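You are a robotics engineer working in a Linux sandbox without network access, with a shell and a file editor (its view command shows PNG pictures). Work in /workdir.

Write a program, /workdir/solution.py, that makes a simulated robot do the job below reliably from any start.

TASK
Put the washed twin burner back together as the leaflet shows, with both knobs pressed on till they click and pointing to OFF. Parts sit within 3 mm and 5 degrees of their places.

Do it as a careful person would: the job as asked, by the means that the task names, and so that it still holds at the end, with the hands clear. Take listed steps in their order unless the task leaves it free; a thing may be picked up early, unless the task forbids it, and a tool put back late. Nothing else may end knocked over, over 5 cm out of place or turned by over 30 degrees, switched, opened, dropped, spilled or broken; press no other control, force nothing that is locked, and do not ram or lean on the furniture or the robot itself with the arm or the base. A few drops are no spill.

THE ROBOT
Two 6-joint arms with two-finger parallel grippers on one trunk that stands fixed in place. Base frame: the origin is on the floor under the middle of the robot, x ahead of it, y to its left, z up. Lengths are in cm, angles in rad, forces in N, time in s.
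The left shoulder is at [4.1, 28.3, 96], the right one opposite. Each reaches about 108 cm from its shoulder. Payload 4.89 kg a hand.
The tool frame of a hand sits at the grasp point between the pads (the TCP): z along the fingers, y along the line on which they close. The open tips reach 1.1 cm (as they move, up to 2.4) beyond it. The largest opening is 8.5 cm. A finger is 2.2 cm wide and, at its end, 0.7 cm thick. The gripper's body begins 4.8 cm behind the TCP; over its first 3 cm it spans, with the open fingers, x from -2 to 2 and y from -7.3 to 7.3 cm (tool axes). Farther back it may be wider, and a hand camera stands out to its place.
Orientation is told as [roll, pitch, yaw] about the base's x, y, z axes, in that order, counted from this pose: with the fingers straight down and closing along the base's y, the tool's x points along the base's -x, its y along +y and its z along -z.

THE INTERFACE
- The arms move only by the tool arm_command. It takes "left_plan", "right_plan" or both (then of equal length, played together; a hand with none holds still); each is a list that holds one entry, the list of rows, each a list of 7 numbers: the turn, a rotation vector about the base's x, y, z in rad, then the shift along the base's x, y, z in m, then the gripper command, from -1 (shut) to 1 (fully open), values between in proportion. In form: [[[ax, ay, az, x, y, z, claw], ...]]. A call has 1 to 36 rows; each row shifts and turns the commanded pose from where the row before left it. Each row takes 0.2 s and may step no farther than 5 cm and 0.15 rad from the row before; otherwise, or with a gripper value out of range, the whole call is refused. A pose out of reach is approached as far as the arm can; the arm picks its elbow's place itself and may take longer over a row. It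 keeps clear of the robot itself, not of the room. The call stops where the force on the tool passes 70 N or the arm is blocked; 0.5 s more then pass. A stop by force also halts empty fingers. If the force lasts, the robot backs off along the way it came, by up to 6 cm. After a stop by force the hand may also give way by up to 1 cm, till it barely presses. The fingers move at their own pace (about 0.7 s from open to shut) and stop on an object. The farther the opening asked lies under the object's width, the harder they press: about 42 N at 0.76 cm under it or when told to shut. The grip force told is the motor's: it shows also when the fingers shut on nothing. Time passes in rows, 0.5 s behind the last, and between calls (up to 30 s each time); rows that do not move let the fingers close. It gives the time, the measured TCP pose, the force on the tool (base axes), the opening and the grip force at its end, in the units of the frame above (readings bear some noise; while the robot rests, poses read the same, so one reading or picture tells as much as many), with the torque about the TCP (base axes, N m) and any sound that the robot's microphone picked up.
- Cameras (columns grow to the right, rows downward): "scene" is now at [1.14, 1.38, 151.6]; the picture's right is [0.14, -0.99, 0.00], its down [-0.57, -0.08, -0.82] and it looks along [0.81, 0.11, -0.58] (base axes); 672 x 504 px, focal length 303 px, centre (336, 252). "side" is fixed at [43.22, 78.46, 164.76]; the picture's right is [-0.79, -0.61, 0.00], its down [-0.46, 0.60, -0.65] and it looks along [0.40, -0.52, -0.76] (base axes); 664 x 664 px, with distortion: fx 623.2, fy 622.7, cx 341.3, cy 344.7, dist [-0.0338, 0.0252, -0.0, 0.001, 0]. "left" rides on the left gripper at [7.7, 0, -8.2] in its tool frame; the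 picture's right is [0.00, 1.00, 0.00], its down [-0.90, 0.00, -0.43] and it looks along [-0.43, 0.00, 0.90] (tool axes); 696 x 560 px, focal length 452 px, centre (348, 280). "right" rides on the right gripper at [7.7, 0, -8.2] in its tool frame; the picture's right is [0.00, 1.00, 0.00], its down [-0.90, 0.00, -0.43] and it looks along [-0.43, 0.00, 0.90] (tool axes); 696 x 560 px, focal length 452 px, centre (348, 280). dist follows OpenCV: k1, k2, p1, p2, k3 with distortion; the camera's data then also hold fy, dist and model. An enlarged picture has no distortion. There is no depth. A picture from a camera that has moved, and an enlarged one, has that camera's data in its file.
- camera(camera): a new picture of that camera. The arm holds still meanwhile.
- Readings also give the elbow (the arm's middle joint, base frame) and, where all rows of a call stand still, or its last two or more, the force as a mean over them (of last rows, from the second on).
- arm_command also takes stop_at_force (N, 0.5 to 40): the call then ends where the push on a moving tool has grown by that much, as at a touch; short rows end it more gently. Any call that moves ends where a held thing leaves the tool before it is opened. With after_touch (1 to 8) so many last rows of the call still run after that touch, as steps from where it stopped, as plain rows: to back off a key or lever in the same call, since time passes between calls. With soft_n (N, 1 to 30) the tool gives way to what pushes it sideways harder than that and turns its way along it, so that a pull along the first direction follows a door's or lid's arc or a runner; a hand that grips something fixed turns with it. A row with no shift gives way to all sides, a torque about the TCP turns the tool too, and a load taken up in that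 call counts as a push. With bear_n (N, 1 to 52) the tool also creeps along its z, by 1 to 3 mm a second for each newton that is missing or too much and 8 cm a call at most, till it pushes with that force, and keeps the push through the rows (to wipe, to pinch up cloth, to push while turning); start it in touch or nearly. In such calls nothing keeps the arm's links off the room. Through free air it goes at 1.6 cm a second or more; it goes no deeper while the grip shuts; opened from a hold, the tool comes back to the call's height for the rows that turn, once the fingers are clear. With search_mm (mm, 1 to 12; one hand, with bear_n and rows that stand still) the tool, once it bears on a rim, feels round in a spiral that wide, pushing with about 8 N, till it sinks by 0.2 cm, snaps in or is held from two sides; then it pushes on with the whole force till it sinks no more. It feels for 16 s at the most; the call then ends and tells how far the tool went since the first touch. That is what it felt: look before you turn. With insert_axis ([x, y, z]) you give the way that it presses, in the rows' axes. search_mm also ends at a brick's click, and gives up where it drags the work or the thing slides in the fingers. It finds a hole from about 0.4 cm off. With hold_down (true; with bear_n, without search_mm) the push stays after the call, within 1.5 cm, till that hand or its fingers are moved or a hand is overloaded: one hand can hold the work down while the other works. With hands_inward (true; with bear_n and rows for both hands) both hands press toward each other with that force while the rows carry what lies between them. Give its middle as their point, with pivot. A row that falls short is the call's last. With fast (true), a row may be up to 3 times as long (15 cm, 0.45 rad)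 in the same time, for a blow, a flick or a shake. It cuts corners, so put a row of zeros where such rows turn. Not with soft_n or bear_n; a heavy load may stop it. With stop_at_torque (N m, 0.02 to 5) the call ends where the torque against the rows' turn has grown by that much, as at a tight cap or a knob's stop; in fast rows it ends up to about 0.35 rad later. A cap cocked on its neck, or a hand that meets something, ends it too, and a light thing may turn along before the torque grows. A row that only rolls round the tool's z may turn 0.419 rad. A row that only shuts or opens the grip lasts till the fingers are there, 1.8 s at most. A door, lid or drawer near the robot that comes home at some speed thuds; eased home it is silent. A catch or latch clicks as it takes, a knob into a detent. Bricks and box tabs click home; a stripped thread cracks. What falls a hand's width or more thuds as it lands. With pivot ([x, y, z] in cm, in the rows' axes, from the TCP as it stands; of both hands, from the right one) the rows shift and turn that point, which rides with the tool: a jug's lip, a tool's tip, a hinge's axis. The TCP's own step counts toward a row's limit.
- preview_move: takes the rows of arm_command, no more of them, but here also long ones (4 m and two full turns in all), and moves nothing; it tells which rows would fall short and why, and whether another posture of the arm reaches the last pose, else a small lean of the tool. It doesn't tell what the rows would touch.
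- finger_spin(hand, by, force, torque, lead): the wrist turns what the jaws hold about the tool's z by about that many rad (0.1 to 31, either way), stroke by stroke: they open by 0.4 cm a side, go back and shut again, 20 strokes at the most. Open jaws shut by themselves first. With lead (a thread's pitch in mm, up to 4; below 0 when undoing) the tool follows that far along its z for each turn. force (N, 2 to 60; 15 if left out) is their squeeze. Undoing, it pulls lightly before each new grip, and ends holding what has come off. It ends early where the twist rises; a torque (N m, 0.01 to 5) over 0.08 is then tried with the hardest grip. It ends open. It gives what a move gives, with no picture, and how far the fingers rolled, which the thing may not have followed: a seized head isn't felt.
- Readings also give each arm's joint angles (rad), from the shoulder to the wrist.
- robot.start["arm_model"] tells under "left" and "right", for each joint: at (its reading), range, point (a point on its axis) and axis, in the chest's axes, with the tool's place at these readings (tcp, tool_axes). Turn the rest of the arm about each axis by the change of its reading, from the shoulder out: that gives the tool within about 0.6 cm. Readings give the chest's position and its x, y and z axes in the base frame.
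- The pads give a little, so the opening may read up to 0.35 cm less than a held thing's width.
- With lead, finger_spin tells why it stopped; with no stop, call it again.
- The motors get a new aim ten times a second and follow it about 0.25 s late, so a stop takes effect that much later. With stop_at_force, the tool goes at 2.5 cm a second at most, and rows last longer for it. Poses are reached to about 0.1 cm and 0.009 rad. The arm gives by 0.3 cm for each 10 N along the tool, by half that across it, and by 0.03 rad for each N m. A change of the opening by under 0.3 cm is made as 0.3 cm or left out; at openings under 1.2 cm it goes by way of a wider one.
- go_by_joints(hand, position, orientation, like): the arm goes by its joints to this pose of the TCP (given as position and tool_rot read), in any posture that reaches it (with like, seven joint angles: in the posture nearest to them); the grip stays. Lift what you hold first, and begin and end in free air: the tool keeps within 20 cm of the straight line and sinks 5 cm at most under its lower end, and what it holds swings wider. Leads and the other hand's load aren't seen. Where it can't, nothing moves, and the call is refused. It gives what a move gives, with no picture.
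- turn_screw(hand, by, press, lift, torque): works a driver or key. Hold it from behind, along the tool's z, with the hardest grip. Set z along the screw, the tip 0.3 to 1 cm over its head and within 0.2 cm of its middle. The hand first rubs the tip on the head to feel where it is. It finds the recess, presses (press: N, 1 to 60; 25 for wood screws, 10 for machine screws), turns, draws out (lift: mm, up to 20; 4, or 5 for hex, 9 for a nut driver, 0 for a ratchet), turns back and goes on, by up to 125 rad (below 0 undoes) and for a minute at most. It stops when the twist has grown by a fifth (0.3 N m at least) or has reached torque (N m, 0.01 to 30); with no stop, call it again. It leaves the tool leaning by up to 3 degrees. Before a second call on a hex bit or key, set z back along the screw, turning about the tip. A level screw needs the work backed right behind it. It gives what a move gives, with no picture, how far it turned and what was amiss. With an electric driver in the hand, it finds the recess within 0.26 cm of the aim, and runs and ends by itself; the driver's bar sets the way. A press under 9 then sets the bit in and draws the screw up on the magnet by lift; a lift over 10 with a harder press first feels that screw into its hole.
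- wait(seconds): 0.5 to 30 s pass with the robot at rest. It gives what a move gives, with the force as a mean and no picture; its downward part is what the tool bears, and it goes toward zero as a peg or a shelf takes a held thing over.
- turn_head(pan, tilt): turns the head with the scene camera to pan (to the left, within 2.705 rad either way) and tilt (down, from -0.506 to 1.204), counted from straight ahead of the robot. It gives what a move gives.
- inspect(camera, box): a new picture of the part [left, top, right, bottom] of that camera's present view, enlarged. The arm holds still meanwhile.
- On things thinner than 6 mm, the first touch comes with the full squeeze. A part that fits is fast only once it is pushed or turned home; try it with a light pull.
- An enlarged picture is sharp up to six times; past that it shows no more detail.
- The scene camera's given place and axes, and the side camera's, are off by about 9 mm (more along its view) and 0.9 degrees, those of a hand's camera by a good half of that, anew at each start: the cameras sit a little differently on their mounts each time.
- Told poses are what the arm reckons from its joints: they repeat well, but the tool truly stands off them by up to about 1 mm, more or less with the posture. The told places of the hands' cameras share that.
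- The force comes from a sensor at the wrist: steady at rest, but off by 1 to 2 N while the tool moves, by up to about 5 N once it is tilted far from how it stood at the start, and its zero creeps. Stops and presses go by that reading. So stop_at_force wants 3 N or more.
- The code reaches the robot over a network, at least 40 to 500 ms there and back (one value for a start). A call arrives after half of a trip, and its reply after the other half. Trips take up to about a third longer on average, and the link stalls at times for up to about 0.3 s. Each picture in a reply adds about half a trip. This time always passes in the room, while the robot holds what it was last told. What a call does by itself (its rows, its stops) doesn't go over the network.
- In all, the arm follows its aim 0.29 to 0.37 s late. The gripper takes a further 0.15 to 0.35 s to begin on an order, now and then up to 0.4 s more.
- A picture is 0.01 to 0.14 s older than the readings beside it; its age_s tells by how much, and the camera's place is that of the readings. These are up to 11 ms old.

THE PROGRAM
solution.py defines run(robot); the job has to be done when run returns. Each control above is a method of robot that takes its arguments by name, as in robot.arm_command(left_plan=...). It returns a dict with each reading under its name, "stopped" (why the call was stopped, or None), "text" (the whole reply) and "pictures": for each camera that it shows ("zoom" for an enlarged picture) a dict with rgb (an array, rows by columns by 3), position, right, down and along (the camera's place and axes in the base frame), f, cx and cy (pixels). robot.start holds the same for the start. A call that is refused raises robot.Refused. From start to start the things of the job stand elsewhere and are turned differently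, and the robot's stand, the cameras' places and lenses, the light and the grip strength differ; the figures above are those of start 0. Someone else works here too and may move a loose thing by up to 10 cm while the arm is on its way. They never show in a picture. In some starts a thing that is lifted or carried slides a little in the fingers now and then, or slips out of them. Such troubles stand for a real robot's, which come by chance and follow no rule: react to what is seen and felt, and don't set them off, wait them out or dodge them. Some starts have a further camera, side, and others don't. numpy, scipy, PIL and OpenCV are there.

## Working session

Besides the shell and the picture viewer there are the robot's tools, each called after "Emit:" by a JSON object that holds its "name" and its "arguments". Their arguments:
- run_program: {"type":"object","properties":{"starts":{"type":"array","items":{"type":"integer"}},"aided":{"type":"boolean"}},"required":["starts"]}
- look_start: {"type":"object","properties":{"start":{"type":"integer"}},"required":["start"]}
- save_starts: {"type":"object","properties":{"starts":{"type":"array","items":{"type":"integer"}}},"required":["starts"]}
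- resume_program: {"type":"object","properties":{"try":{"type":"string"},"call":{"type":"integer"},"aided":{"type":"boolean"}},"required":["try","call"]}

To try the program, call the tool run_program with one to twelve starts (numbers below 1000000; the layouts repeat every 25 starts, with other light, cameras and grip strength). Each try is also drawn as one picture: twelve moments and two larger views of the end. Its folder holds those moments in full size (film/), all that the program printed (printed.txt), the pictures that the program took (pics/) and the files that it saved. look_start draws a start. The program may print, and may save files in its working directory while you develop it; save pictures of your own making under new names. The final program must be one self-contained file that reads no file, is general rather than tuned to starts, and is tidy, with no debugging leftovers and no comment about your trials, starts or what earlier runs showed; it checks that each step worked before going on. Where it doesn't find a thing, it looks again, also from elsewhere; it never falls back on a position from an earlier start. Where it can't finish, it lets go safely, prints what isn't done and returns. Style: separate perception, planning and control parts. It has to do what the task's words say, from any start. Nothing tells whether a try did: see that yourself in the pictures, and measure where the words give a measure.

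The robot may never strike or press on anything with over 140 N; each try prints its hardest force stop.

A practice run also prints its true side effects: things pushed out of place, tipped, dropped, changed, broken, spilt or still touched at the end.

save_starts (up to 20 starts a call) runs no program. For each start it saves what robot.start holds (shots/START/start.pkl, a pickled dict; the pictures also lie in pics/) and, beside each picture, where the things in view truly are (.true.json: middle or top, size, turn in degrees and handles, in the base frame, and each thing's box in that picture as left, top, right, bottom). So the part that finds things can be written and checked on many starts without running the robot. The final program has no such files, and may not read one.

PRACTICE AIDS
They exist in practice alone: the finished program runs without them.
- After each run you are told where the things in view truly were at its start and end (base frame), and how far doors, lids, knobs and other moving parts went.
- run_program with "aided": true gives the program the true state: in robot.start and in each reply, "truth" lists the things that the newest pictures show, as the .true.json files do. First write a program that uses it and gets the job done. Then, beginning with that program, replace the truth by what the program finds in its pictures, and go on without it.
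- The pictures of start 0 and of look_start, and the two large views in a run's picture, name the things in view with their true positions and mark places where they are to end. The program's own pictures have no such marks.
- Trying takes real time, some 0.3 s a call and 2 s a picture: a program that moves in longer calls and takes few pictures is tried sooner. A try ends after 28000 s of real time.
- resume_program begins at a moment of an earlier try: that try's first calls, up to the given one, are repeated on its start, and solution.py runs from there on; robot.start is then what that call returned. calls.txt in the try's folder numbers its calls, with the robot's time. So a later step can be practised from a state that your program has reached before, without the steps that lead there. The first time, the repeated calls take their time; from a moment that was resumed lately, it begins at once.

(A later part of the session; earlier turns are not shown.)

```bash
cd /workdir/dev; sed -n 291,530p src/c_perception.py
```

```text
    span, near = math.pi / shape.symmetry if any_turn or not shape.keyed else 0.3, level_shifts(0.25, 0.08)
    angles = np.linspace(-span, span, 2 * int(math.ceil(span * shape.radius / 0.15)) + 1)
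    scores = np.array([edge_scores(shape, pose.turned(angle), near, views, 0.05, hiders) for angle in angles])
    turn, shift = np.unravel_index(scores.argmax(), scores.shape)
    return pose.turned(angles[turn]).shifted(near[shift])


def rough_scores(shape, pose, shifts, views, blur, hiders=()):
    """How well the rims and the colour of a part agree with the pictures at each shift of the pose."""
    share, count = colour_share(pose.apply(shape.core) + shifts[:, None], shape.colour, views, [])
    coloured = (share * count).sum(1) / np.maximum(count.sum(1), 8)
    return (0.15 + edge_scores(shape, pose, shifts, views, blur, hiders, rims_only=True)) * (0.2 + 0.8 * coloured ** 2)


def locate(shape, guess, views, extent, hiders=(), any_turn=False):
    """Finds a part that lies as guessed, within this distance of the guess."""
    prior = upright() if abs(guess.R[2, 2]) > 0.9999 else leeway((1.0, 1.0, 0.15), (0.05, 0.05, 0.1))
    shifts = level_shifts(extent, 0.12)
    pose = guess.shifted(shifts[rough_scores(shape, guess, shifts, views, 0.08, hiders).argmax()])
    return fit(shape, best_turn(shape, pose, views, hiders, any_turn), views, prior, hiders, reaches=(0.2, 0.1, 0.07))


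def examine(shape, guess, views, hiders, prior=LOOSE):
    """A free fit from close by, whose support is lessened where the part's colour is missing."""
    found = fit(shape, guess, views, prior, hiders, (0.2, 0.1, 0.07))
    share, count = colour_share(found.pose.apply(shape.core), shape.colour, views, hiders)
    coloured = (share * count).sum() / max(count.sum(), 8)
    return Fit(found.pose, found.support * min(1.0, found.seen / 60, 0.2 + 1.1 * coloured), found.seen)


def in_sight(part, views, hiders):
    """Whether enough of the part shows to tell if it is there."""
    return np.mean([view.shows(part.pose.apply(part.shape.core), hiders) for view in views]) > 0.55


def find_burner(views, table):
    """Looks for two wells the right distance apart and fits the burner to the best such pair."""
    grid, spacing = Grid((55, -50), (125, 65), 0.6), math.dist(*WELLS.values())
    candidates = []
    for top in table + BURNER_HEIGHT + np.array([-3.0, 0.0, 3.0]):
        rim = circle_points(WELL_RADIUS, top, 36)
        scores = np.zeros(grid.shape)
        for view in views:
            pixels = view.project(grid.at_height(0.0)[:, :, None] + rim)
            along = unit(np.roll(pixels, 1, 2) - np.roll(pixels, -1, 2))
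            field = view.sample(view.edge_field(3.0), pixels)
            scores += (field[..., 0] * (along[..., 1] ** 2 - along[..., 0] ** 2) - 2 * field[..., 1] * along.prod(-1)).mean(2)
        for a, b in itertools.permutations(grid.peaks(scores, 8, 4.0), 2):
            if abs(math.dist(a, b) - spacing) < 2.5:
                pose = Pose.level(*(a + b) / 2, top, math.atan2(b[1] - a[1], b[0] - a[0]))
                pose = pose.shifted(pose.R @ (0.0, -WELLS["large"][1], 0.0))
                candidates.append((edge_scores(BURNER, pose, np.zeros((1, 3)), views, 0.5)[0], pose))
    return best_fit(fit(BURNER, pose, views, upright(3.0), reaches=(2.0, 1.2, 0.6, 0.4))
                    for _, pose in sorted(candidates, key=lambda c: -c[0])[:4])


def sight_burner(view, guess):
    """The burner as this view alone shows it, within a few cm of the guess."""
    shifts = np.vstack([level_shifts(6.0, 0.4) + z * UP for z in (-3.0, -1.5, 0.0, 1.5, 3.0)])
    pose = guess.shifted(shifts[edge_scores(BURNER, guess, shifts, [view], 0.35).argmax()])
    return fit(BURNER, pose, [view], leeway((3.0, 3.0, 3.0), (0.02, 0.02, 0.05)), reaches=(0.8, 0.5, 0.3, 0.15))


def calibrate(camera, views, burner):
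    """Corrects the camera's mount until all its views agree on the burner."""
    camera.correction, pose = Pose(), burner
    sightings = [sight_burner(view, burner) for view in views]
    matches = [Match(view, BURNER, found.pose, 0.1) for view, found in zip(views, sightings) if found.support > 0.6]
    if len(matches) < 3:
        return Fit(burner, 0.0, 0)
    for softness in (50.0, 10.0, 2.0):
        for match in matches:
            match.softness = softness
        pose = adjust(matches, pose, burner, upright(3.0), camera)
    return fit(BURNER, pose, views, upright(3.0), reaches=(0.3, 0.15, 0.08), camera=camera)


def learn_colours(camera, views, world):
    """Notes how the steel of the burner and the table round it look to this camera."""
    plate = world.burner.pose.apply([(x, y, 0.1) for x in range(-20, 21, 2) for y in (-11, -6, -5, 11)])
    table = world.burner.pose.apply([(x, y, -BURNER_HEIGHT) for x in range(-30, 31, 2) for y in range(-20, 17, 2)])
    camera.steel, camera.tabletop = (
        np.median(np.vstack([view.sample(view.tints(), view.project(points[view.shows(points, [world.burner])]))
                             for view in views]), 0) for points in (plate, table))


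def colour_share(points, colour, views, hiders):
    """For each point, the share of the views showing it in which it has this colour, and how many those are."""
    hits, count = np.zeros(points.shape[:-1], np.float32), np.zeros(points.shape[:-1], np.float32)
    for view in views:
        shown = view.shows(points, hiders)
        hits[shown] += view.sample(view.colours, view.project(points[shown])) == colour
        count += shown
    return hits / np.maximum(count, 1), count


def map_table(world, views):
    """Finds the table's extent, and how tall whatever else stands on it can be."""
    share, count = colour_share(TABLE_GRID.at_height(world.table), TABLE_COLOUR, views, world.things())
    bare = cv2.morphologyEx((share > 0.3).astype(np.uint8), cv2.MORPH_OPEN, TABLE_GRID.disc(2.0))
    extent = cv2.fillConvexPoly(np.zeros_like(bare), cv2.convexHull(cv2.findNonZero(bare)), 1)
    covered = cv2.morphologyEx(extent & (share <= 0.3) & (count > 0), cv2.MORPH_OPEN, TABLE_GRID.disc(0.75)) > 0
    world.tabletop, world.clutter = extent > 0, np.zeros(TABLE_GRID.shape)
    for height in np.arange(2.0, 31.0, 2.0):
        world.clutter[covered] = height
        points = TABLE_GRID.at_height(world.table + height)[covered]
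        covered[covered] = colour_share(points, TABLE_COLOUR, views, [])[0] == 0


UPRIGHT, UPSIDE_DOWN = np.eye(3), rotation([math.pi, 0.0, 0.0])


def leaning_attitudes(shape):
    leans = (7, 14, 22, 32, 45, 60, 75, 90, 110, 131, 150, 165) if shape.small else (4, 8, 13, 19, 26, 35, 45, 60, 75)
    return [about_z(azimuth) @ rotation([lean, 0.0, 0.0]) for lean in np.radians(leans)
            for azimuth in np.linspace(0, 2 * math.pi, int(8 + 12 * math.sin(lean)), endpoint=False)]


class Search:
    """The search for a part that lies anywhere and anyhow, on the table or on other things."""
    CERTAIN, CONVINCING, PLAUSIBLE = 0.7, 0.55, 0.35

    def __init__(self, shape, views, world, *without):
        self.shape, self.views, self.world, self.others = shape, views, world, world.things(*without)
        heights, disc = world.heights(*without), TABLE_GRID.disc(0.35)
        self.lowest, self.highest = cv2.erode(heights, disc), cv2.dilate(heights, disc)
        self.ground = cv2.morphologyEx(heights, cv2.MORPH_OPEN, TABLE_GRID.disc(1.0))

    def likely_places(self, region, count):
        """Where a spot of the part's size and colour, not owed to a known part, stands out from what is round it."""
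        waist, share = self.shape.waist, np.zeros(TABLE_GRID.shape, np.float32)
        alike = [thing for thing in self.others if thing.shape.colour == self.shape.colour]
        wider = cv2.dilate(region.astype(np.uint8), np.ones((1 + 8 * int(waist.outer + 2),) * 2, np.uint8)) > 0
        for thing in alike:
            wider[TABLE_GRID.cells(thing.pose.apply(thing.shape.skin))] = False
        points = np.dstack([TABLE_GRID.xy, self.ground + 0.8])[wider]
        share[wider] = colour_share(points, self.shape.colour, self.views, [self.world.burner] + alike)[0]
        body = TABLE_GRID.disc(waist.outer, waist.inner - 0.3)
        surround = TABLE_GRID.disc(waist.outer + 1.8, waist.outer + 0.6)
        inside, outside = (cv2.filter2D(share, -1, kernel / kernel.sum()) for kernel in (body, surround))
        merit = np.where(region & (inside - outside > 0.08), (inside - outside) * (1.0 - outside) ** 2, -np.inf)
        return TABLE_GRID.peaks(merit, count, waist.outer)

    def views_of(self, place, count=3):
        """The views that show most of the place, the nearer ones first."""
        centre = np.append(place[:2], self.ground[TABLE_GRID.cells(place)] + 1.0)
        points = centre + circle_points(self.shape.waist.outer, 0.0, 16)
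        merits = [view.shows(points, [self.world.burner]).mean() ** 2 * view.scale_at(centre) for view in self.views]
        return [self.views[i] for i in np.argsort(merits)[::-1][:count] if merits[i] > 0]

    def guesses(self, place, extent, attitudes):
        """For each attitude, the resting pose near the place in which the rims lie best on edges: (score, pose)."""
        shape, views = self.shape, self.views_of(place)
        step = 0.14 + 0.04 * shape.radius if len(attitudes) <= 2 else 0.2 + 0.07 * shape.radius
        for attitude in attitudes:
            pose, shifts = Pose(attitude, np.append(place, 0.0) - attitude @ shape.middle), level_shifts(extent, step)
            sunk = -clearance(pose.apply(shape.hull[::3]) + shifts[:, None], self.lowest)
            shifts[:, 2] = sunk
            for level in np.unique(np.rint((sunk - sunk.min()) / 4.0)):
                some = shifts[np.rint((sunk - sunk.min()) / 4.0) == level]
                base = some[np.linalg.norm(some[:, :2], axis=1).argmin()]
                scores = rough_scores(shape, pose.shifted(base), some - base, views, 0.5 * step, [self.world.burner])
                if not self.taken(pose.shifted(some[scores.argmax()])):
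                    yield scores.max(), pose.shifted(some[scores.argmax()])

    def taken(self, pose):
        """Whether the part's twin is known to lie here."""
        middle = pose.apply(self.shape.middle)
        return any(thing.shape is self.shape and math.dist(thing.middle[:2], middle[:2]) < 2.0 for thing in self.others)

    def refine(self, pose):
        """The pose fitted to the pictures, and its merit: the edges' support, less what speaks against it."""
        shape, views, hiders = self.shape, self.views_of(pose.p, 4), self.others
        if not views:
            return Fit(pose, 0.0, 0)
        level = abs(pose.R[2, 2]) > 0.9999
        if level:
            pose = locate(shape, pose, views, 0.5, hiders, any_turn=True).pose
        else:
            pose = fit(shape, pose, views, LOOSE, hiders, (0.25 + 0.05 * shape.radius, 0.3, 0.15), rims_only=True).pose
            pose = best_turn(shape, pose, views, hiders, any_turn=True)
        found = examine(shape, pose, views, hiders, RESTING if level else LOOSE)
        hull = found.pose.apply(shape.hull)
        astray = max(0.0, -clearance(hull, self.lowest) - 0.25, clearance(hull, self.highest) - 0.25)
        merit = 0.0 if self.taken(found.pose) else found.support - 0.5 * min(astray, 0.6)
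        return Fit(self.levelled(found.pose), merit, found.seen)

    def levelled(self, pose):
        """A pose that is all but level, made level and laid on what is right under it."""
        pole = math.copysign(1.0, pose.R[2, 2]) * UP
        if pose.R[:, 2] @ pole < math.cos(0.06 if self.shape.small else 0.025):
            return pose
        twist = twist_and_swing(pose.R if pole[2] > 0 else pose.R @ UPSIDE_DOWN)[0]
        pose = Pose(about_z(twist) @ (UPRIGHT if pole[2] > 0 else UPSIDE_DOWN), pose.p)
        gap = clearance(pose.apply(self.shape.hull), self.lowest)
        return pose.raised(-gap) if abs(gap) < 0.35 else pose

    def best_of(self, places, extent, attitudes, count):
        guesses = [guess for place in places for guess in self.guesses(place, extent, attitudes)]
        return best_fit(self.refine(pose) for _, pose in sorted(guesses, key=lambda guess: -guess[0])[:count])

    def upright_on_table(self):
        region = self.world.workspace & (self.ground < self.world.table + 3.0)
        return self.best_of(self.likely_places(region, 8), 1.5, [UPRIGHT], 3)

    def anyhow(self, region, hints=()):
        """The best fit in the region. Round each hint, every place is tried."""
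        places = self.likely_places(region, 6)
        tiles = [hint[:2] + shift[:2] for hint in hints for shift in level_shifts(8.0, 4.0)]
        fits = [self.best_of(places, 1.5, [UPRIGHT, UPSIDE_DOWN], 4), self.best_of(tiles, 3.0, [UPRIGHT, UPSIDE_DOWN], 4)]
        if best_fit(fits).support < self.CERTAIN + 0.1:
            places = places[:3] + [fits[1].pose.apply(self.shape.middle)[:2]] * bool(tiles)
            fits += [self.best_of([place], 1.5, leaning_attitudes(self.shape), 5) for place in places]
        return best_fit(fits)


def measure_load(load, view):
    """The held part's pose in the tool frame; its weight may have drawn it along the pads or turned it between them."""
    tool, shape, held = view.tool, load.shape, view.tool @ load.pose
    pads = tool @ Pose(p=(0.0, 0.0, tip_depth(view.gap) - 0.5))
    prior = leeway((0.4, 0.15, 0.3), (0.06 if shape is PAN else 0.02, 0.06, 0.04), tool.R)

    def refined(guess):
        return fit(shape, best_turn(shape, guess, [view], []), [view], prior, reaches=(0.12, 0.08, 0.06))

    fits = [refined(held), fit(shape, held, [view], prior, reaches=(0.3, 0.2, 0.1, 0.06))]
    if best_fit(fits).support < 0.85:
        axis = np.eye(3)[0 if shape is PAN else 1]
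        turned = [pads @ Pose(rotation(angle * axis)) @ pads.inverse() @ held for angle in np.arange(-0.3, 0.31, 0.025)]
        slides = np.array([(x, 0.0, z) for x in np.arange(-1.2, 1.21, 0.1) for z in np.arange(-0.3, 1.0, 0.15)]) @ tool.R.T
        scores = np.array([edge_scores(shape, pose, slides, [view], 0.08, rims_only=not shape.keyed) for pose in turned])
        fits += [refined(turned[i].shifted(slides[scores[i].argmax()])) for i in np.argsort(-scores.max(1))[:4]]

    def merit(found):
        x, y, rise = found.pose.apply(held.local(pads.p)) - pads.p
        return found.support - 0.3 * math.hypot(x, y, max(rise, -0.1 * rise)) - 0.5 * (held.inverse() @ found.pose).lean

    found = max(fits, key=merit)
    return Fit(tool.inverse() @ found.pose, found.support, found.seen)
```

```bash
cd /workdir/dev; cat src/d_planning.py
```

```text
# ======================================================================================================
# Planning: reach, clearance, grasps and routes
# ======================================================================================================

MAX_STRETCH = 80.6
MAX_ROLL = 2.99
WRIST_OFFSET, WRIST_LINK, WRIST_TO_TCP = 13.4, 10.0, 24.2
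WRIST_HOUSING = np.vstack([circle_points(5.5 * math.sin(angle), -5.5 * math.cos(angle), 8) for angle in (0.3, 0.8, 1.3)])


def arm_posture(hand, tool):
    """For a tool pose: the stretch from shoulder to wrist, the wrist's roll, the arm's heading and the wrist's link."""
    x, y, z = tool.p - WRIST_TO_TCP * tool.R[:, 2] - arm_base(hand)
    heading = math.atan2(y, x) + SIDES[hand] * math.asin(min(1.0, WRIST_OFFSET / math.hypot(x, y)))
    forward = np.array([math.cos(heading), math.sin(heading), 0.0])
    pitch = math.atan2(tool.R[:, 2] @ forward, -tool.R[2, 2])
    link = math.cos(pitch) * forward + math.sin(pitch) * UP
    stretch = math.hypot(x * forward[0] + y * forward[1] - WRIST_LINK * math.cos(pitch), z - WRIST_LINK * math.sin(pitch))
    return stretch, math.atan2(-link @ tool.R[:, 1], -link @ tool.R[:, 0]), heading, link


def wrist_points(hand, tool):
    """Points on the undersides of the wrist's joints."""
    _, _, heading, link = arm_posture(hand, tool)
    last = tool.p - WRIST_TO_TCP * tool.R[:, 2]
    middle, outward = last - WRIST_LINK * link, about_z(heading)[:, 1] * SIDES[hand] * WRIST_OFFSET
    return (np.array([last, middle, middle + outward / 2, middle + outward])[:, None] + WRIST_HOUSING).reshape(-1, 3)


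def within_reach(hand, tool, slack=0.0):
    """The pose, drawn level toward the shoulder as far as is needed to reach it."""
    for _ in range(5):
        excess = arm_posture(hand, tool)[0] - MAX_STRETCH - slack
        if excess <= 0.01:
            break
        inward = unit((arm_base(hand) - tool.p + WRIST_TO_TCP * tool.R[:, 2]) * (1, 1, 0))
        tool = tool.shifted(1.05 * excess * inward)
    return tool


def strain(hand, tool, slack=0.0):
    """How near a pose is to the arm's limits: small when easy, infinite when out of reach."""
    stretch, roll = arm_posture(hand, tool)[:2]
    if stretch > MAX_STRETCH + slack or abs(roll) > MAX_ROLL:
        return math.inf
    return 0.15 * max(0.0, stretch - 77.0) + 2.5 * max(0.0, abs(roll) - 2.7) + 0.05 * abs(roll)


def ahead(tool):
    """The level direction from the fingers toward the hand's camera."""
    return unit(tool.R[:, 0] * (1, 1, 0))


class Terrain:
    """The height of everything on the table, widened by a tight, a safe and a wide margin; smaller ones if bold.

    In front of the table's edge there is room below its top.
    """

    def __init__(self, world, *without, bold=False):
        heights = np.maximum(world.heights(*without), (world.table + world.clutter).astype(np.float32))
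        reached = np.maximum.accumulate(cv2.dilate(world.tabletop.astype(np.uint8), TABLE_GRID.disc(2.0)), axis=0) > 0
        heights[~reached & reached[-1]] -= 20.0
        self.tight, self.safe, self.wide = (cv2.dilate(heights, TABLE_GRID.disc(margin))
                                            for margin in ((0.2, 0.3, 0.8) if bold else (0.45, 0.8, 1.5)))
        self.headroom = 0.05 if bold else 0.4
        self.failures = world.failures

    def misgiving(self, tool):
        """A cost for tool poses like those at which a step has failed."""
        return sum(1.5 for failed in self.failures
                   if math.dist(failed.p, tool.p) < 2.5 and np.linalg.norm(failed.R - tool.R) < 0.4)


class Hand:
    """Points on the gripper at one opening, and on what it holds, in the tool frame."""

    def __init__(self, gap, load=None):
        boxes = [finger_boxes(gap, side) for side in (-1, 1)]
        self.fingers = np.vstack([box_surface(*box, 0.8) for finger in boxes for box in finger[:2]])
        self.body = np.vstack([box_surface(*box, 1.2) for box in boxes[0][2:] + boxes[1][2:] + body_boxes(gap)])
        self.load = load.pose.apply(load.shape.hull) if load else np.zeros((0, 3))

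    def everything(self, hand, tool):
        return np.vstack([tool.apply(np.vstack([self.fingers, self.body, self.load])), wrist_points(hand, tool)])

    def crowding(self, hand, tool, terrain):
        """How near the gripper and the wrist come to their surroundings: infinite where they would touch them."""
        fingers, body = tool.apply(self.fingers), np.vstack([tool.apply(self.body), wrist_points(hand, tool)])
        if clearance(body, terrain.safe) < terrain.headroom or clearance(fingers, terrain.tight) < -0.12:
            return math.inf
        return 0.6 * np.clip(1.5 - clearance(body, terrain.wide), 0, 2.5) + 0.5 * (clearance(fingers, terrain.wide) < -0.12)


@functools.lru_cache(maxsize=None)
def empty_hand(gap):
    return Hand(gap)


@dataclass
class Grasp:
    """The tool's pose in the part's frame, the width between the pads and the opening to come and go with."""
    tool: Pose
    width: float
    opening: float
    cost: float

    def effort(self, hand, tool, terrain, limit=math.inf):
        """The cost of having the hand here in this grasp; infinite if that is not possible or not under the limit."""
        cost = strain(hand, tool) + 6.0 * tool.R[2, 1] ** 2 + terrain.misgiving(tool)
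        if cost < limit:
            cost += strain(hand, tool.raised(LIFT - 1.0), slack=0.4) - strain(hand, tool)
        if cost < limit and abs(tool.R[2, 1]) < 0.5 and tool.R[2, 2] < -0.2:
            return cost + max(empty_hand(gap).crowding(hand, tool, terrain) for gap in (self.opening, self.width))
        return math.inf


def pinch(spot, azimuth, tilt, width, spare, cost):
    """The grasp whose pads cover the upright line through the spot, their lowest corner at the spot's height."""
    axes = tool_axes(azimuth, tilt)
    low_side = 1 if tilt < 0 else -1
    beyond = max(0.3, FINGER_HALF_WIDTH - 1.4 * abs(tilt), 0.45 * abs(tilt))
    corner = np.array(spot) + low_side * beyond * ahead(Pose(axes))
    tcp = corner - axes @ (low_side * FINGER_HALF_WIDTH, 0.0, tip_depth(width))
    return Grasp(Pose(axes, tcp), width, width + spare, cost)


def grasp_table():
    """The ways to hold each part for seating it. A tilt of 0.45 lets the hand's camera look straight down."""
    tilts = {tilt: abs(tilt - 0.45) + 5.0 * (tilt - 0.45) ** 2 for tilt in (0, 0.15, 0.3, 0.38, 0.45, 0.52, 0.6, 0.68, 0.76)}
    table = {
        PAN: [pinch((0, side * 7.3, 1.45), 0.0, tilt, 0.2, 1.5, 8.0 * tilt) for side in (-1, 1) for tilt in (0, 0.12, 0.24)],
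        STAND: [pinch((5.7, 0, 3.2), azimuth, side * tilt, 0.6, 2.0, cost + extra)
                for azimuth, side, extra in ((0.0, 1, 0.0), (math.pi, -1, 1.2)) for tilt, cost in tilts.items()],
        KNOB: [pinch((0, 0, 1.45), azimuth, tilt, 1.0, 1.6, abs(tilt - 0.2))
               for azimuth in (0.0, math.pi) for tilt in (-0.3, -0.15, 0, 0.1, 0.2, 0.3, 0.45, 0.6)],
    }
    # A knob held by its round base can roll between the pads as it is pressed on, so its bar is preferred.
    table[KNOB] += [pinch((0, 0, 0.18), base + offset, tilt, 3.6, 1.6, 3.0 + cost)
                    for base in (0.0, math.pi) for offset in np.linspace(-1.0, 1.0, 9) for tilt, cost in tilts.items()]
    for size, radius in RADII.items():
        clear_of_eye = [base + offset for base in (0.0, math.pi) for offset in np.linspace(-0.7, 0.7, 9)]
        for shape, height, azimuths in ((HEADS[size], 0.7, clear_of_eye), (RINGS[size], 0.18, [0]), (CAPS[size], 0.6, [0])):
            table[shape] = [pinch((0, 0, height), azimuth, tilt, 2 * radius, 1.6, cost)
                            for azimuth in azimuths for tilt, cost in tilts.items()]
    return table


GRASPS = grasp_table()
LIFT = 6.0


@dataclass
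class Transfer:
    """One pick and place, with the tool's pose at either end. Unless direct, it leaves the part on the table."""
    hand: str
    grasp: Grasp
    pick: Pose
    place: Pose
    cost: float
    direct: bool = False


def cheapest(transfers):
    return min((t for t in transfers if t and t.cost < math.inf), key=lambda t: t.cost, default=None)


def stances(shape, pose, terrain, keys=None):
    """For each hand and grasp that can hold the part at this pose, the easiest tool pose: (cost, tool)."""
    found = {}
    for hand, i in itertools.product(SIDES, range(len(GRASPS[shape]))) if keys is None else keys:
        least = math.inf
        for angle in shape.turns():
            tool = pose.turned(angle) @ GRASPS[shape][i].tool
            cost = GRASPS[shape][i].effort(hand, tool, terrain, least)
            if cost < least:
                least, found[hand, i] = cost, (cost, tool)
    return found


def link_stances(shape, picks, places):
    return cheapest(Transfer(hand, GRASPS[shape][i], picks[hand, i][1], places[hand, i][1],
                             GRASPS[shape][i].cost + picks[hand, i][0] + places[hand, i][0])
                    for hand, i in picks if (hand, i) in places)


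def free_spots(world, part, terrain, count=8, apart=7.0, least_room=0.8):
    """Places on the bare table, near the burner and well apart, with room round them for the part."""
    bare = world.tabletop & (terrain.tight < world.table + 0.2)
    room = cv2.distanceTransform(bare.astype(np.uint8), cv2.DIST_L2, 5) * TABLE_GRID.pitch - part.shape.radius
    handy = world.burner.pose.p[:2] * (0.75, 0.5)
    merit = np.where(room > least_room, np.minimum(room, 4.0) - 0.08 * np.linalg.norm(TABLE_GRID.xy - handy, axis=2), -np.inf)
    return TABLE_GRID.peaks(merit, count, apart)


def plan_relay(world, part, picks, places, terrain):
    """A transfer to a spot on the table from which a second one leads to the goal."""
    shape, options = part.shape, []
    keys = {key for found in (picks, places)
            for key in sorted(found, key=lambda k: found[k][0] + GRASPS[shape][k[1]].cost)[:40]}
    yaws = np.arange(0, 2 * math.pi / shape.symmetry, math.pi / 6) if shape.keyed else [0.0]
    for (x, y), yaw in itertools.product(free_spots(world, part, terrain), yaws):
        between = stances(shape, Pose.level(x, y, world.table, yaw), terrain, keys)
        first, second = link_stances(shape, picks, between), link_stances(shape, between, places)
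        if first and second:
            options.append(dataclasses.replace(first, cost=5.0 + first.cost + second.cost))
    return cheapest(options)


def rough_picks(part, terrain):
    """Ways to take a small part across its level diameter, whichever way up it lies: the easiest at each slant."""
    hull, axis, width = part.pose.apply(part.shape.hull), part.pose.R[:, 2], 2 * part.shape.waist.outer
    deepest, found = min(0.8, part.middle[2] - hull[:, 2].min() - 0.18), {}
    for azimuth in math.atan2(axis[1], axis[0]) + np.arange(36) * math.pi / 18:
        across = about_z(azimuth)[:, 1]
        if abs(across @ axis) > 0.2 or np.ptp(hull @ across) > width + 0.15 + 2.0 * abs(across @ axis):
            continue
        for hand, tilt, depth in itertools.product(SIDES, np.arange(-0.75, 1.1, 0.15), {deepest, min(deepest, 0.25)}):
            grasp = pinch(part.middle - depth * UP, azimuth, tilt, width, 1.6, deepest - depth + 2.0 * abs(across @ axis))
            cost = grasp.cost + grasp.effort(hand, grasp.tool, terrain)
            key = hand, round(math.atan2(axis @ grasp.tool.R[:, 0], axis @ grasp.tool.R[:, 2]) / 0.15)
            held = dataclasses.replace(grasp, tool=part.pose.inverse() @ grasp.tool)
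            found[key] = cheapest([found.get(key), Transfer(hand, held, grasp.tool, grasp.tool, cost)])
    return [transfer for transfer in found.values() if transfer]


def releases(part, grasp):
    """The best ways to let go of a roughly held part: (cost, the tool's tilt, its height over the table).

    Best is a lean from which the part drops upright. Failing that, it is set down the way it lay.
    """
    shape, load, righting, keeping = part.shape, Thing(part.shape, grasp.tool.inverse()), [], []
    gripper = Hand(grasp.width, load)
    tipping = math.atan2(shape.waist.outer, shape.skin[:, 2].mean() - shape.waist.bottom)
    for tilt in np.arange(-1.15, 1.36, 0.1):
        tool = Pose(tool_axes(0.0, tilt))
        height = max(-tool.apply(gripper.load)[:, 2].min(), 0.1 - tool.apply(gripper.fingers)[:, 2].min())
        lean = (tool @ load.pose).lean
        if lean < tipping - 0.12:
            risk = 2.0 * lean + 12.0 * max(0.0, lean - tipping + 0.4) + 0.5 * tilt ** 2
            righting += [(risk + 1.2 * fall, tilt, height + fall) for fall in (0.0, 0.7, 1.4, 2.1)]
        keeping.append((16.0 + 5.0 * abs(lean - part.pose.lean) + abs(tilt - 0.45), tilt, height))
    return sorted(righting)[:14] + [min(keeping)]


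def plan_righting(world, part, terrain):
    """A transfer that leaves an overturned or badly placed small part upright on the table."""
    options = [(pick.cost + cost, pick, tilt, height)
               for pick in rough_picks(part, terrain) for cost, tilt, height in releases(part, pick.grasp)]
    spots, best = free_spots(world, part, terrain, count=14, apart=10.0, least_room=2.0), None
    for (cost, pick, tilt, height), (rank, spot) in itertools.product(sorted(options, key=lambda o: o[0]), enumerate(spots)):
        cost += 20.0 + 0.1 * rank
        for azimuth in np.arange(24) * math.pi / 12 if best is None or cost + 0.3 < best.cost else []:
            axes = tool_axes(azimuth, tilt)
            tool = Pose(axes, np.append(spot - (axes @ pick.grasp.tool.local(part.shape.middle))[:2], world.table + height))
            effort = pick.grasp.effort(pick.hand, tool, terrain)
            best = cheapest([best, dataclasses.replace(pick, place=tool, cost=cost + effort)])
    return best


def plan_transfer(world, part, goal):
    """The transfer that takes the part to the goal, or else the first of several; None if there is no way."""
    shape = part.shape
    for bold in (False, True):
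        terrain = Terrain(world, part, bold=bold)
        picks = stances(shape, part.pose, terrain) if part.pose.lean < (0.45 if shape.small else 1.0) else {}
        places = stances(shape, goal, terrain)
        if not places:
            continue
        transfer = link_stances(shape, picks, places)
        if transfer:
            return dataclasses.replace(transfer, direct=True)
        transfer = plan_relay(world, part, picks, places, terrain) if picks else None
        transfer = transfer or (plan_righting(world, part, terrain) if shape.small else None)
        if transfer:
            return transfer
    return None


def plan_early_move(world, steps):
    """A part that the steps before its own would put out of reach, and a transfer to open table; else None."""
    later = copy.copy(world)
    for step in steps:
        seated = [Thing(seat.shape, world.burner.pose @ seat.place) for seat in step]
        for part, goal in itertools.product(world.parts, seated):
            if part.shape is goal.shape and not stances(part.shape, part.pose, Terrain(later, part)):
                terrain, bold = Terrain(world, part), Terrain(world, part, bold=True)
                picks = stances(part.shape, part.pose, terrain) or stances(part.shape, part.pose, bold)
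                transfer = plan_relay(world, part, picks, stances(part.shape, goal.pose, terrain), terrain)
                if transfer:
                    return part, transfer
        later.parts = [part for part in later.parts if all(part.shape is not seat.shape for seat in step)] + seated
    return None


def interpolate(hand, start, end, step=2.5, turn=0.13):
    """Poses from start (left out) to end, turning the way that keeps the wrist in its range."""
    ends = []
    for tool in (start, end):
        twist, swing = twist_and_swing(tool.R @ FINGERS_DOWN)
        _, roll, heading, _ = arm_posture(hand, tool)
        ends.append(np.array([*tool.p, heading + roll + wrap(twist - heading - roll), *swing]))
    change = ends[1] - ends[0]
    count = max(1, math.ceil(max(np.linalg.norm(change[:3]) / step, np.linalg.norm(change[3:]) / turn)))
    samples = [ends[0] + change * (i + 1) / count for i in range(count)]
    return [Pose(about_z(s[3]) @ rotation(s[4:]) @ FINGERS_DOWN, s[:3]) for s in samples]


def terraced(heights):
    """The heights, raised to a few levels that climb to the highest one and come down from it."""
    levels = np.minimum(np.maximum.accumulate(heights), np.maximum.accumulate(heights[::-1])[::-1])
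    for level in sorted(set(levels), reverse=True):
        if level in levels:
            levels[(levels < level) & (levels > level - 2.0)] = level
    return levels


def plan_route(hand, start, end, gripper, terrain, floor, margin):
    """Poses that lead to the end, above the floor only where something has to be cleared; None if there is no way."""
    def at(tool, height):
        return within_reach(hand, tool.raised(height - tool.p[2]), slack=0.4)

    inward, best = np.array([min(start.p[0], end.p[0]), 0.0, 0.0]), (math.inf, None, None)
    for detour in [[]] + [[Pose(tool.R, tool.p * (0, 1, 1) + inward - (back, 0, 0))] for tool in (start, end) for back in (0, 10)]:
        corners = [start] + detour + [end]
        way = [start] + [tool for a, b in zip(corners, corners[1:]) for tool in interpolate(hand, a, b)]
        levels = np.full(len(way), floor)
        for _ in range(4):
            lack = np.array([margin - clearance(gripper.everything(hand, at(*entry)), terrain.wide) for entry in zip(way, levels)])
            if lack.max() < 0.05:
                best = min(best, (levels.max() + 4.0 * len(detour), way, levels), key=lambda option: option[0])
                break
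            levels = terraced(levels + np.maximum(lack, 0.0))
        if best[0] < max(start.p[2], end.p[2]) + 5.0:
            break
    _, way, levels = best
    if way is None:
        return None
    poses = [start]
    for here, onward, level in zip(way, way[1:], np.maximum(levels[:-1], levels[1:])):
        if abs(poses[-1].p[2] - level) > 0.05:
            poses += poses[-1:] + interpolate(hand, poses[-1], at(here, level)) + [at(here, level)]
        poses.append(at(onward, level))
    return poses[1:] + poses[-1:] + interpolate(hand, poses[-1], end)


def seated_tool(goal, load, planned):
    """The tool pose, as near the planned one as the part's symmetry allows, that puts the held part at the goal."""
    turn = (goal.inverse() @ planned @ load.pose).yaw
    if load.shape.keyed:
        turn -= wrap(turn, 2 * math.pi / load.shape.symmetry)
    return goal.turned(turn) @ load.pose.inverse()


def viewpoint(hand, target, distance, roll, tilt):
    """A tool pose from which the hand's camera sees the target, with about this roll of the wrist."""
    offset = target - arm_base(hand)
    azimuth = math.atan2(offset[1], offset[0]) + 0.17 * SIDES[hand] + roll
    for _ in range(3):
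        axes = tool_axes(azimuth, tilt)
        tool = within_reach(hand, Pose(axes, target - axes @ (CAMERA_PLACE + distance * CAMERA_AXIS)))
        azimuth += wrap(roll - arm_posture(hand, tool)[1])
    return tool
```

```bash
cd /workdir/dev; sed -n 1,260p src/e_control.py
```

```text
# ======================================================================================================
# Control
# ======================================================================================================

# Stations of the left hand's camera, mirrored for the right one: shift of the target, distance, wrist roll, tool tilt.
FIRST_STATIONS = [((0, 8, 0), 50, 0.0, 0.1), ((10, 0, 0), 50, 0.0, 0.1), ((-5, 20, 0), 50, 0.0, 0.3)]
BURNER_STATIONS = [((-5, 5, -7), 50, 0.0, 0.1), ((-8, 4, 0), 36, -1.4, 0.3), ((0, 0, 0), 38, -2.7, 0.5),
                   ((-3, 8, 0), 21, -2.5, 0.6), ((-8, 4, 0), 30, 1.2, 0.2), ((2, 8, 0), 32, 2.7, 0.45)]
SIDE_STATIONS = [((8, 42, -7), 44, 2.6, 0.45), ((-18, 40, -7), 42, 0.0, 0.4)]
WIDE_STATIONS = [((-20, 10, -7), 42, 0.5, 0.35), ((-15, 45, -7), 42, 2.0, 0.4), ((15, 48, -7), 42, 2.6, 0.6),
                 ((20, 22, -7), 42, 2.6, 0.45), ((18, 5, -7), 42, 1.0, 0.55), ((-2, 28, -7), 42, 1.0, 0.3)]
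ROUND_STATIONS = [(2.7, 0.7), (2.3, 0.2), (0.7, 0.25)]


class Mishap(Exception):
    """A step did not go as planned; the scene has to be looked at again."""


class Slip(Mishap):
    """The held part has left the fingers."""


class GivingUp(Exception):
    """The job cannot be finished."""


class Arm:
    """Motion, grip and camera of one arm."""

    def __init__(self, robot, hand):
        self.robot, self.hand, self.reading = robot, hand, robot.start
        self.claw, self.load, self.least_gap, self.parked, self.heard_click = 1.0, None, 0.0, False, False
        self.camera = Camera(robot.start["pictures"][hand], self.tool)
        self.aim = self.tool

    @property
    def tool(self):
        axes = Rotation.from_euler("xyz", self.reading[f"{self.hand}_tool_rot"]).as_matrix() @ FINGERS_DOWN
        return Pose(axes, self.reading[f"{self.hand}_position"])

    @property
    def gap(self):
        return self.reading[f"{self.hand}_finger_gap"]

    def follow(self, poses, **guard):
        """Goes through the poses, one a row. Returns why the arm stopped early, or None."""
        self.parked = False
        for first in range(0, len(poses), 36):
            chunk = poses[first:first + 36]
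            steps = [b.step_from(a) for a, b in zip([self.aim] + chunk, chunk)]
            rows = [[*map(float, step[3:]), *map(float, step[:3] / 100), self.claw] for step in steps]
            try:
                self.reading = self.robot.arm_command(**{f"{self.hand}_plan": [rows]}, **guard)
            except self.robot.Refused as refusal:
                raise Mishap(f"the {self.hand} arm refused a move ({refusal})") from refusal
            stopped = self.reading["stopped"]
            self.aim = self.tool if stopped or "bear_n" in guard else chunk[-1]
            self.heard_click |= bool(re.search(r"heard.*(snap|click)", self.reading["text"]))
            if self.load and (self.gap < self.least_gap or "left the tool" in (stopped or "")):
                name, self.load = self.load.shape.name, None
                raise Slip(f"the {name} slipped out of the fingers")
            if stopped:
                return stopped
        return None

    def fly(self, poses):
        """Goes through the poses in free air."""
        stopped = self.follow(poses + poses[-1:])
        if stopped or np.linalg.norm(self.tool.p - poses[-1].p) > 0.7:
            self.aim = self.tool
            raise Mishap(f"the {self.hand} arm did not get through ({stopped})")
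        if len(poses) > 6:
            drift = self.tool.step_from(self.aim)
            self.aim = self.aim.nudged(drift * (0.3 if np.linalg.norm(drift[:3]) < 0.18 else 0.8))

    def go(self, *corners):
        """Goes straight from corner to corner, pausing at each."""
        poses = [self.aim]
        for corner in corners:
            leg = interpolate(self.hand, poses[-1], corner, 2.5 if self.load else 4.0)
            poses += [within_reach(self.hand, tool, slack=0.6) for tool in leg[:-1]] + [corner, corner]
        self.fly(poses[1:-1])

    def settle(self, tool):
        """Goes to the pose and takes out the error at the middle of the load; by hops, as the arm ignores tiny steps."""
        self.go(tool)
        for _ in range(4):
            error = (tool.apply(self.load.middle) - self.tool.apply(self.load.middle)) * (1, 1, 0)
            if np.linalg.norm(error) < 0.035:
                break
            self.go(self.aim.raised(0.5), self.aim.shifted(0.7 * error))

    def feel_down(self, height, force=5.0):
        """Sinks to this height, slowly at the end, unless it meets something. Returns what is left of the way."""
        depth = max(0.05, self.tool.p[2] - height)
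        brisk = max(0.0, depth - 2.6)
        depths = list(np.linspace(0, brisk, int(math.ceil(brisk / 0.5)) + 1)[1:])
        depths += list(np.linspace(brisk, depth, int(math.ceil((depth - brisk) / 0.2)) + 1)[1:])
        self.follow([self.aim.raised(-d) for d in depths], stop_at_force=force)
        return self.tool.p[2] - height

    def feel_round(self):
        """Bearing on a rim, feels round in a spiral until the load sinks in."""
        self.follow([self.aim] * 4, bear_n=8.0, search_mm=4.0, insert_axis=[0.0, 0.0, -1.0])

    def set_gap(self, gap):
        self.claw = float(np.clip(2 * gap / FULL_GAP - 1, -1.0, 1.0))
        self.follow([self.aim] * 4)

    def let_go(self, opening):
        self.load = None
        self.set_gap(opening)
        self.go(self.tool.raised(1.5), within_reach(self.hand, self.tool.raised(LIFT)))

    def look(self):
        return View(self.robot.camera(camera=self.hand)["pictures"][self.hand], self.camera, self.gap)

    def park(self):
        if not self.parked:
            rest = Pose(FINGERS_DOWN, (52.0, 50.0 * SIDES[self.hand], 110.0))
            self.go(within_reach(self.hand, self.tool.raised(max(0.0, 103.0 - self.tool.p[2]))), rest)
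            self.parked = True


class Assembly:
    """The job: survey the table, then bring the parts to their seats in the leaflet's order."""
    ATTEMPTS, SEARCHES = 9, 45

    def __init__(self, robot):
        self.arms = {hand: Arm(robot, hand) for hand in SIDES}
        self.world = World()
        self.steps = leaflet_steps()
        self.seats = [seat for step in self.steps for seat in step]
        self.burner_seen_by = {}
        self.lost, self.searches, self.inspection_due = [], 0, False

    # ---- moving about

    def use(self, hand):
        """The arm, with the other one out of its way."""
        for other in self.arms.values():
            if other.hand != hand:
                other.park()
        return self.arms[hand]

    def arm_near(self, place):
        """The arm on that side; near the middle, the one that is at work already."""
        return self.use(max(SIDES, key=lambda hand: SIDES[hand] * place[1] - 16.0 * self.arms[hand].parked))

    def travel(self, arm, end):
        """Goes to the pose, or as low over it as is safe.

        A load is carried low, so that it cannot fall far; a wide one higher, as it may droop in the fingers.
        """
        terrain, margin = Terrain(self.world), 2.0 if not arm.load else 1.2 if arm.load.shape.small else 2.5
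        gripper = Hand(arm.gap if arm.load else FULL_GAP * (arm.claw + 1) / 2, arm.load)
        for _ in range(2):
            end = within_reach(arm.hand, end, slack=0.4)
            end = end.raised(max(0.0, margin - 0.4 - clearance(gripper.everything(arm.hand, end), terrain.safe)))
        floor = (min if arm.load else max)(arm.aim.p[2], end.p[2])
        route = plan_route(arm.hand, arm.aim, end, gripper, terrain, floor, margin)
        if route is None:
            raise Mishap("there is no clear way")
        arm.fly(route)

    # ---- looking

    def look_from(self, arm, target, stations):
        """The views from those of the stations that the arm gets to: (shift of the target, distance, roll, tilt)."""
        views = []
        for shift, distance, roll, tilt in stations:
            side = SIDES[arm.hand]
            tool = viewpoint(arm.hand, target + np.multiply(shift, (1, side, 1)), distance, roll * side, tilt)
            arm.claw = 1.0
            with contextlib.suppress(Mishap):
                if self.world.tabletop.any():
                    self.travel(arm, tool)
                else:
                    arm.go(tool)
                views.append(arm.look())
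        return views

    def look_round(self, arm, place, distance):
        """Views of a place from three sides."""
        target = np.append(place[:2], self.world.heights()[TABLE_GRID.cells(place)] + 1.0)
        way = math.copysign(1.0, arm_posture(arm.hand, arm.tool)[1]) * SIDES[arm.hand]
        return self.look_from(arm, target, [((0, 0, 0), distance, way * roll, tilt) for roll, tilt in ROUND_STATIONS])

    def look_everywhere(self):
        return [view for hand in SIDES for view in self.look_from(self.use(hand), self.world.burner.pose.p, WIDE_STATIONS)]

    def discover_burner(self):
        for station, hand in itertools.product(FIRST_STATIONS, SIDES):
            views = self.look_from(self.use(hand), np.array([85.0, 8.0, self.world.table]), [station])
            found = find_burner(views, self.world.table)
            if found.support > 0.65:
                return Thing(BURNER, found.pose)
        raise GivingUp("the burner cannot be found")

    def survey(self):
        """Finds the burner, calibrates both cameras on it, and finds the parts and what else is on the table."""
        world, views = self.world, []
        world.burner = self.discover_burner()
        for hand in SIDES:
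            arm, centre, own = self.use(hand), world.burner.pose.p, []
            for shift in ((0.0, 0.0, 0.0), (-3.0, 0.0, 4.0), (0.0, 3.0, 7.0)):
                own += self.look_from(arm, centre + shift, BURNER_STATIONS)
                found = calibrate(arm.camera, own, world.burner.pose)
                if found.support > 0.7:
                    break
            else:
                raise GivingUp(f"the views of the {hand} camera do not agree on the burner")
            self.burner_seen_by[hand] = found.pose
            world.table = np.mean([pose.p[2] for pose in self.burner_seen_by.values()]) - BURNER_HEIGHT
            world.burner.pose = found.pose.raised(-self.height_bias(hand))
            learn_colours(arm.camera, own, world)
            views += own + self.look_from(arm, centre, SIDE_STATIONS)
        if self.find_parts(views):
            self.lost = [(shape, world.burner.pose.p) for shape in self.find_parts(views + self.look_everywhere())]

    def find_parts(self, views):
        """Maps the table and the parts on it. Returns the shapes that it did not find."""
        world, missing = self.world, []
        world.parts = []
        map_table(world, views)
        for seat in self.seats:
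            found = Search(seat.shape, views, world).upright_on_table()
            if found.support > Search.CONVINCING:
                world.parts.append(Thing(seat.shape, found.pose))
            else:
                missing.append(seat.shape)
        map_table(world, views)
        return missing

    def lose(self, part, near):
        """Forgets where a part is, and notes where to look for it first."""
        self.world.parts = [other for other in self.world.parts if other is not part]
        for seat in self.seats:
            if seat.part is part:
                seat.part = None
        self.lost.append((part.shape, near))

    def seek(self, shape, near):
        """Looks for a part whose place is not known: round the last known one first, then everywhere."""
        world, arm = self.world, self.arm_near(near)
        views = latest = self.look_round(arm, near, 30.0)
        self.follow_burner(arm, latest)
        search = Search(shape, views, world)
        seats = [self.burner_seen_by[arm.hand] @ seat.place for seat in self.seats if seat.shape is shape and not seat.part]
        found = best_fit([search.anyhow(TABLE_GRID.within(near, 15.0), [near])]
                         + [search.refine(place) for place in seats if math.dist(place.p[:2], near[:2]) < 3.0])
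        if found.support < Search.PLAUSIBLE:
            self.review(arm, latest)
            views = views + self.look_everywhere()
            found = Search(shape, views, world).anyhow(world.workspace, [near])
        if found.support < Search.CERTAIN and found.seen:
            near, arm = found.pose.p, self.arm_near(found.pose.p)
            latest = self.look_round(arm, near, 21.0)
            found = Search(shape, views + latest, world).anyhow(TABLE_GRID.within(near, 10.0), [near])
```

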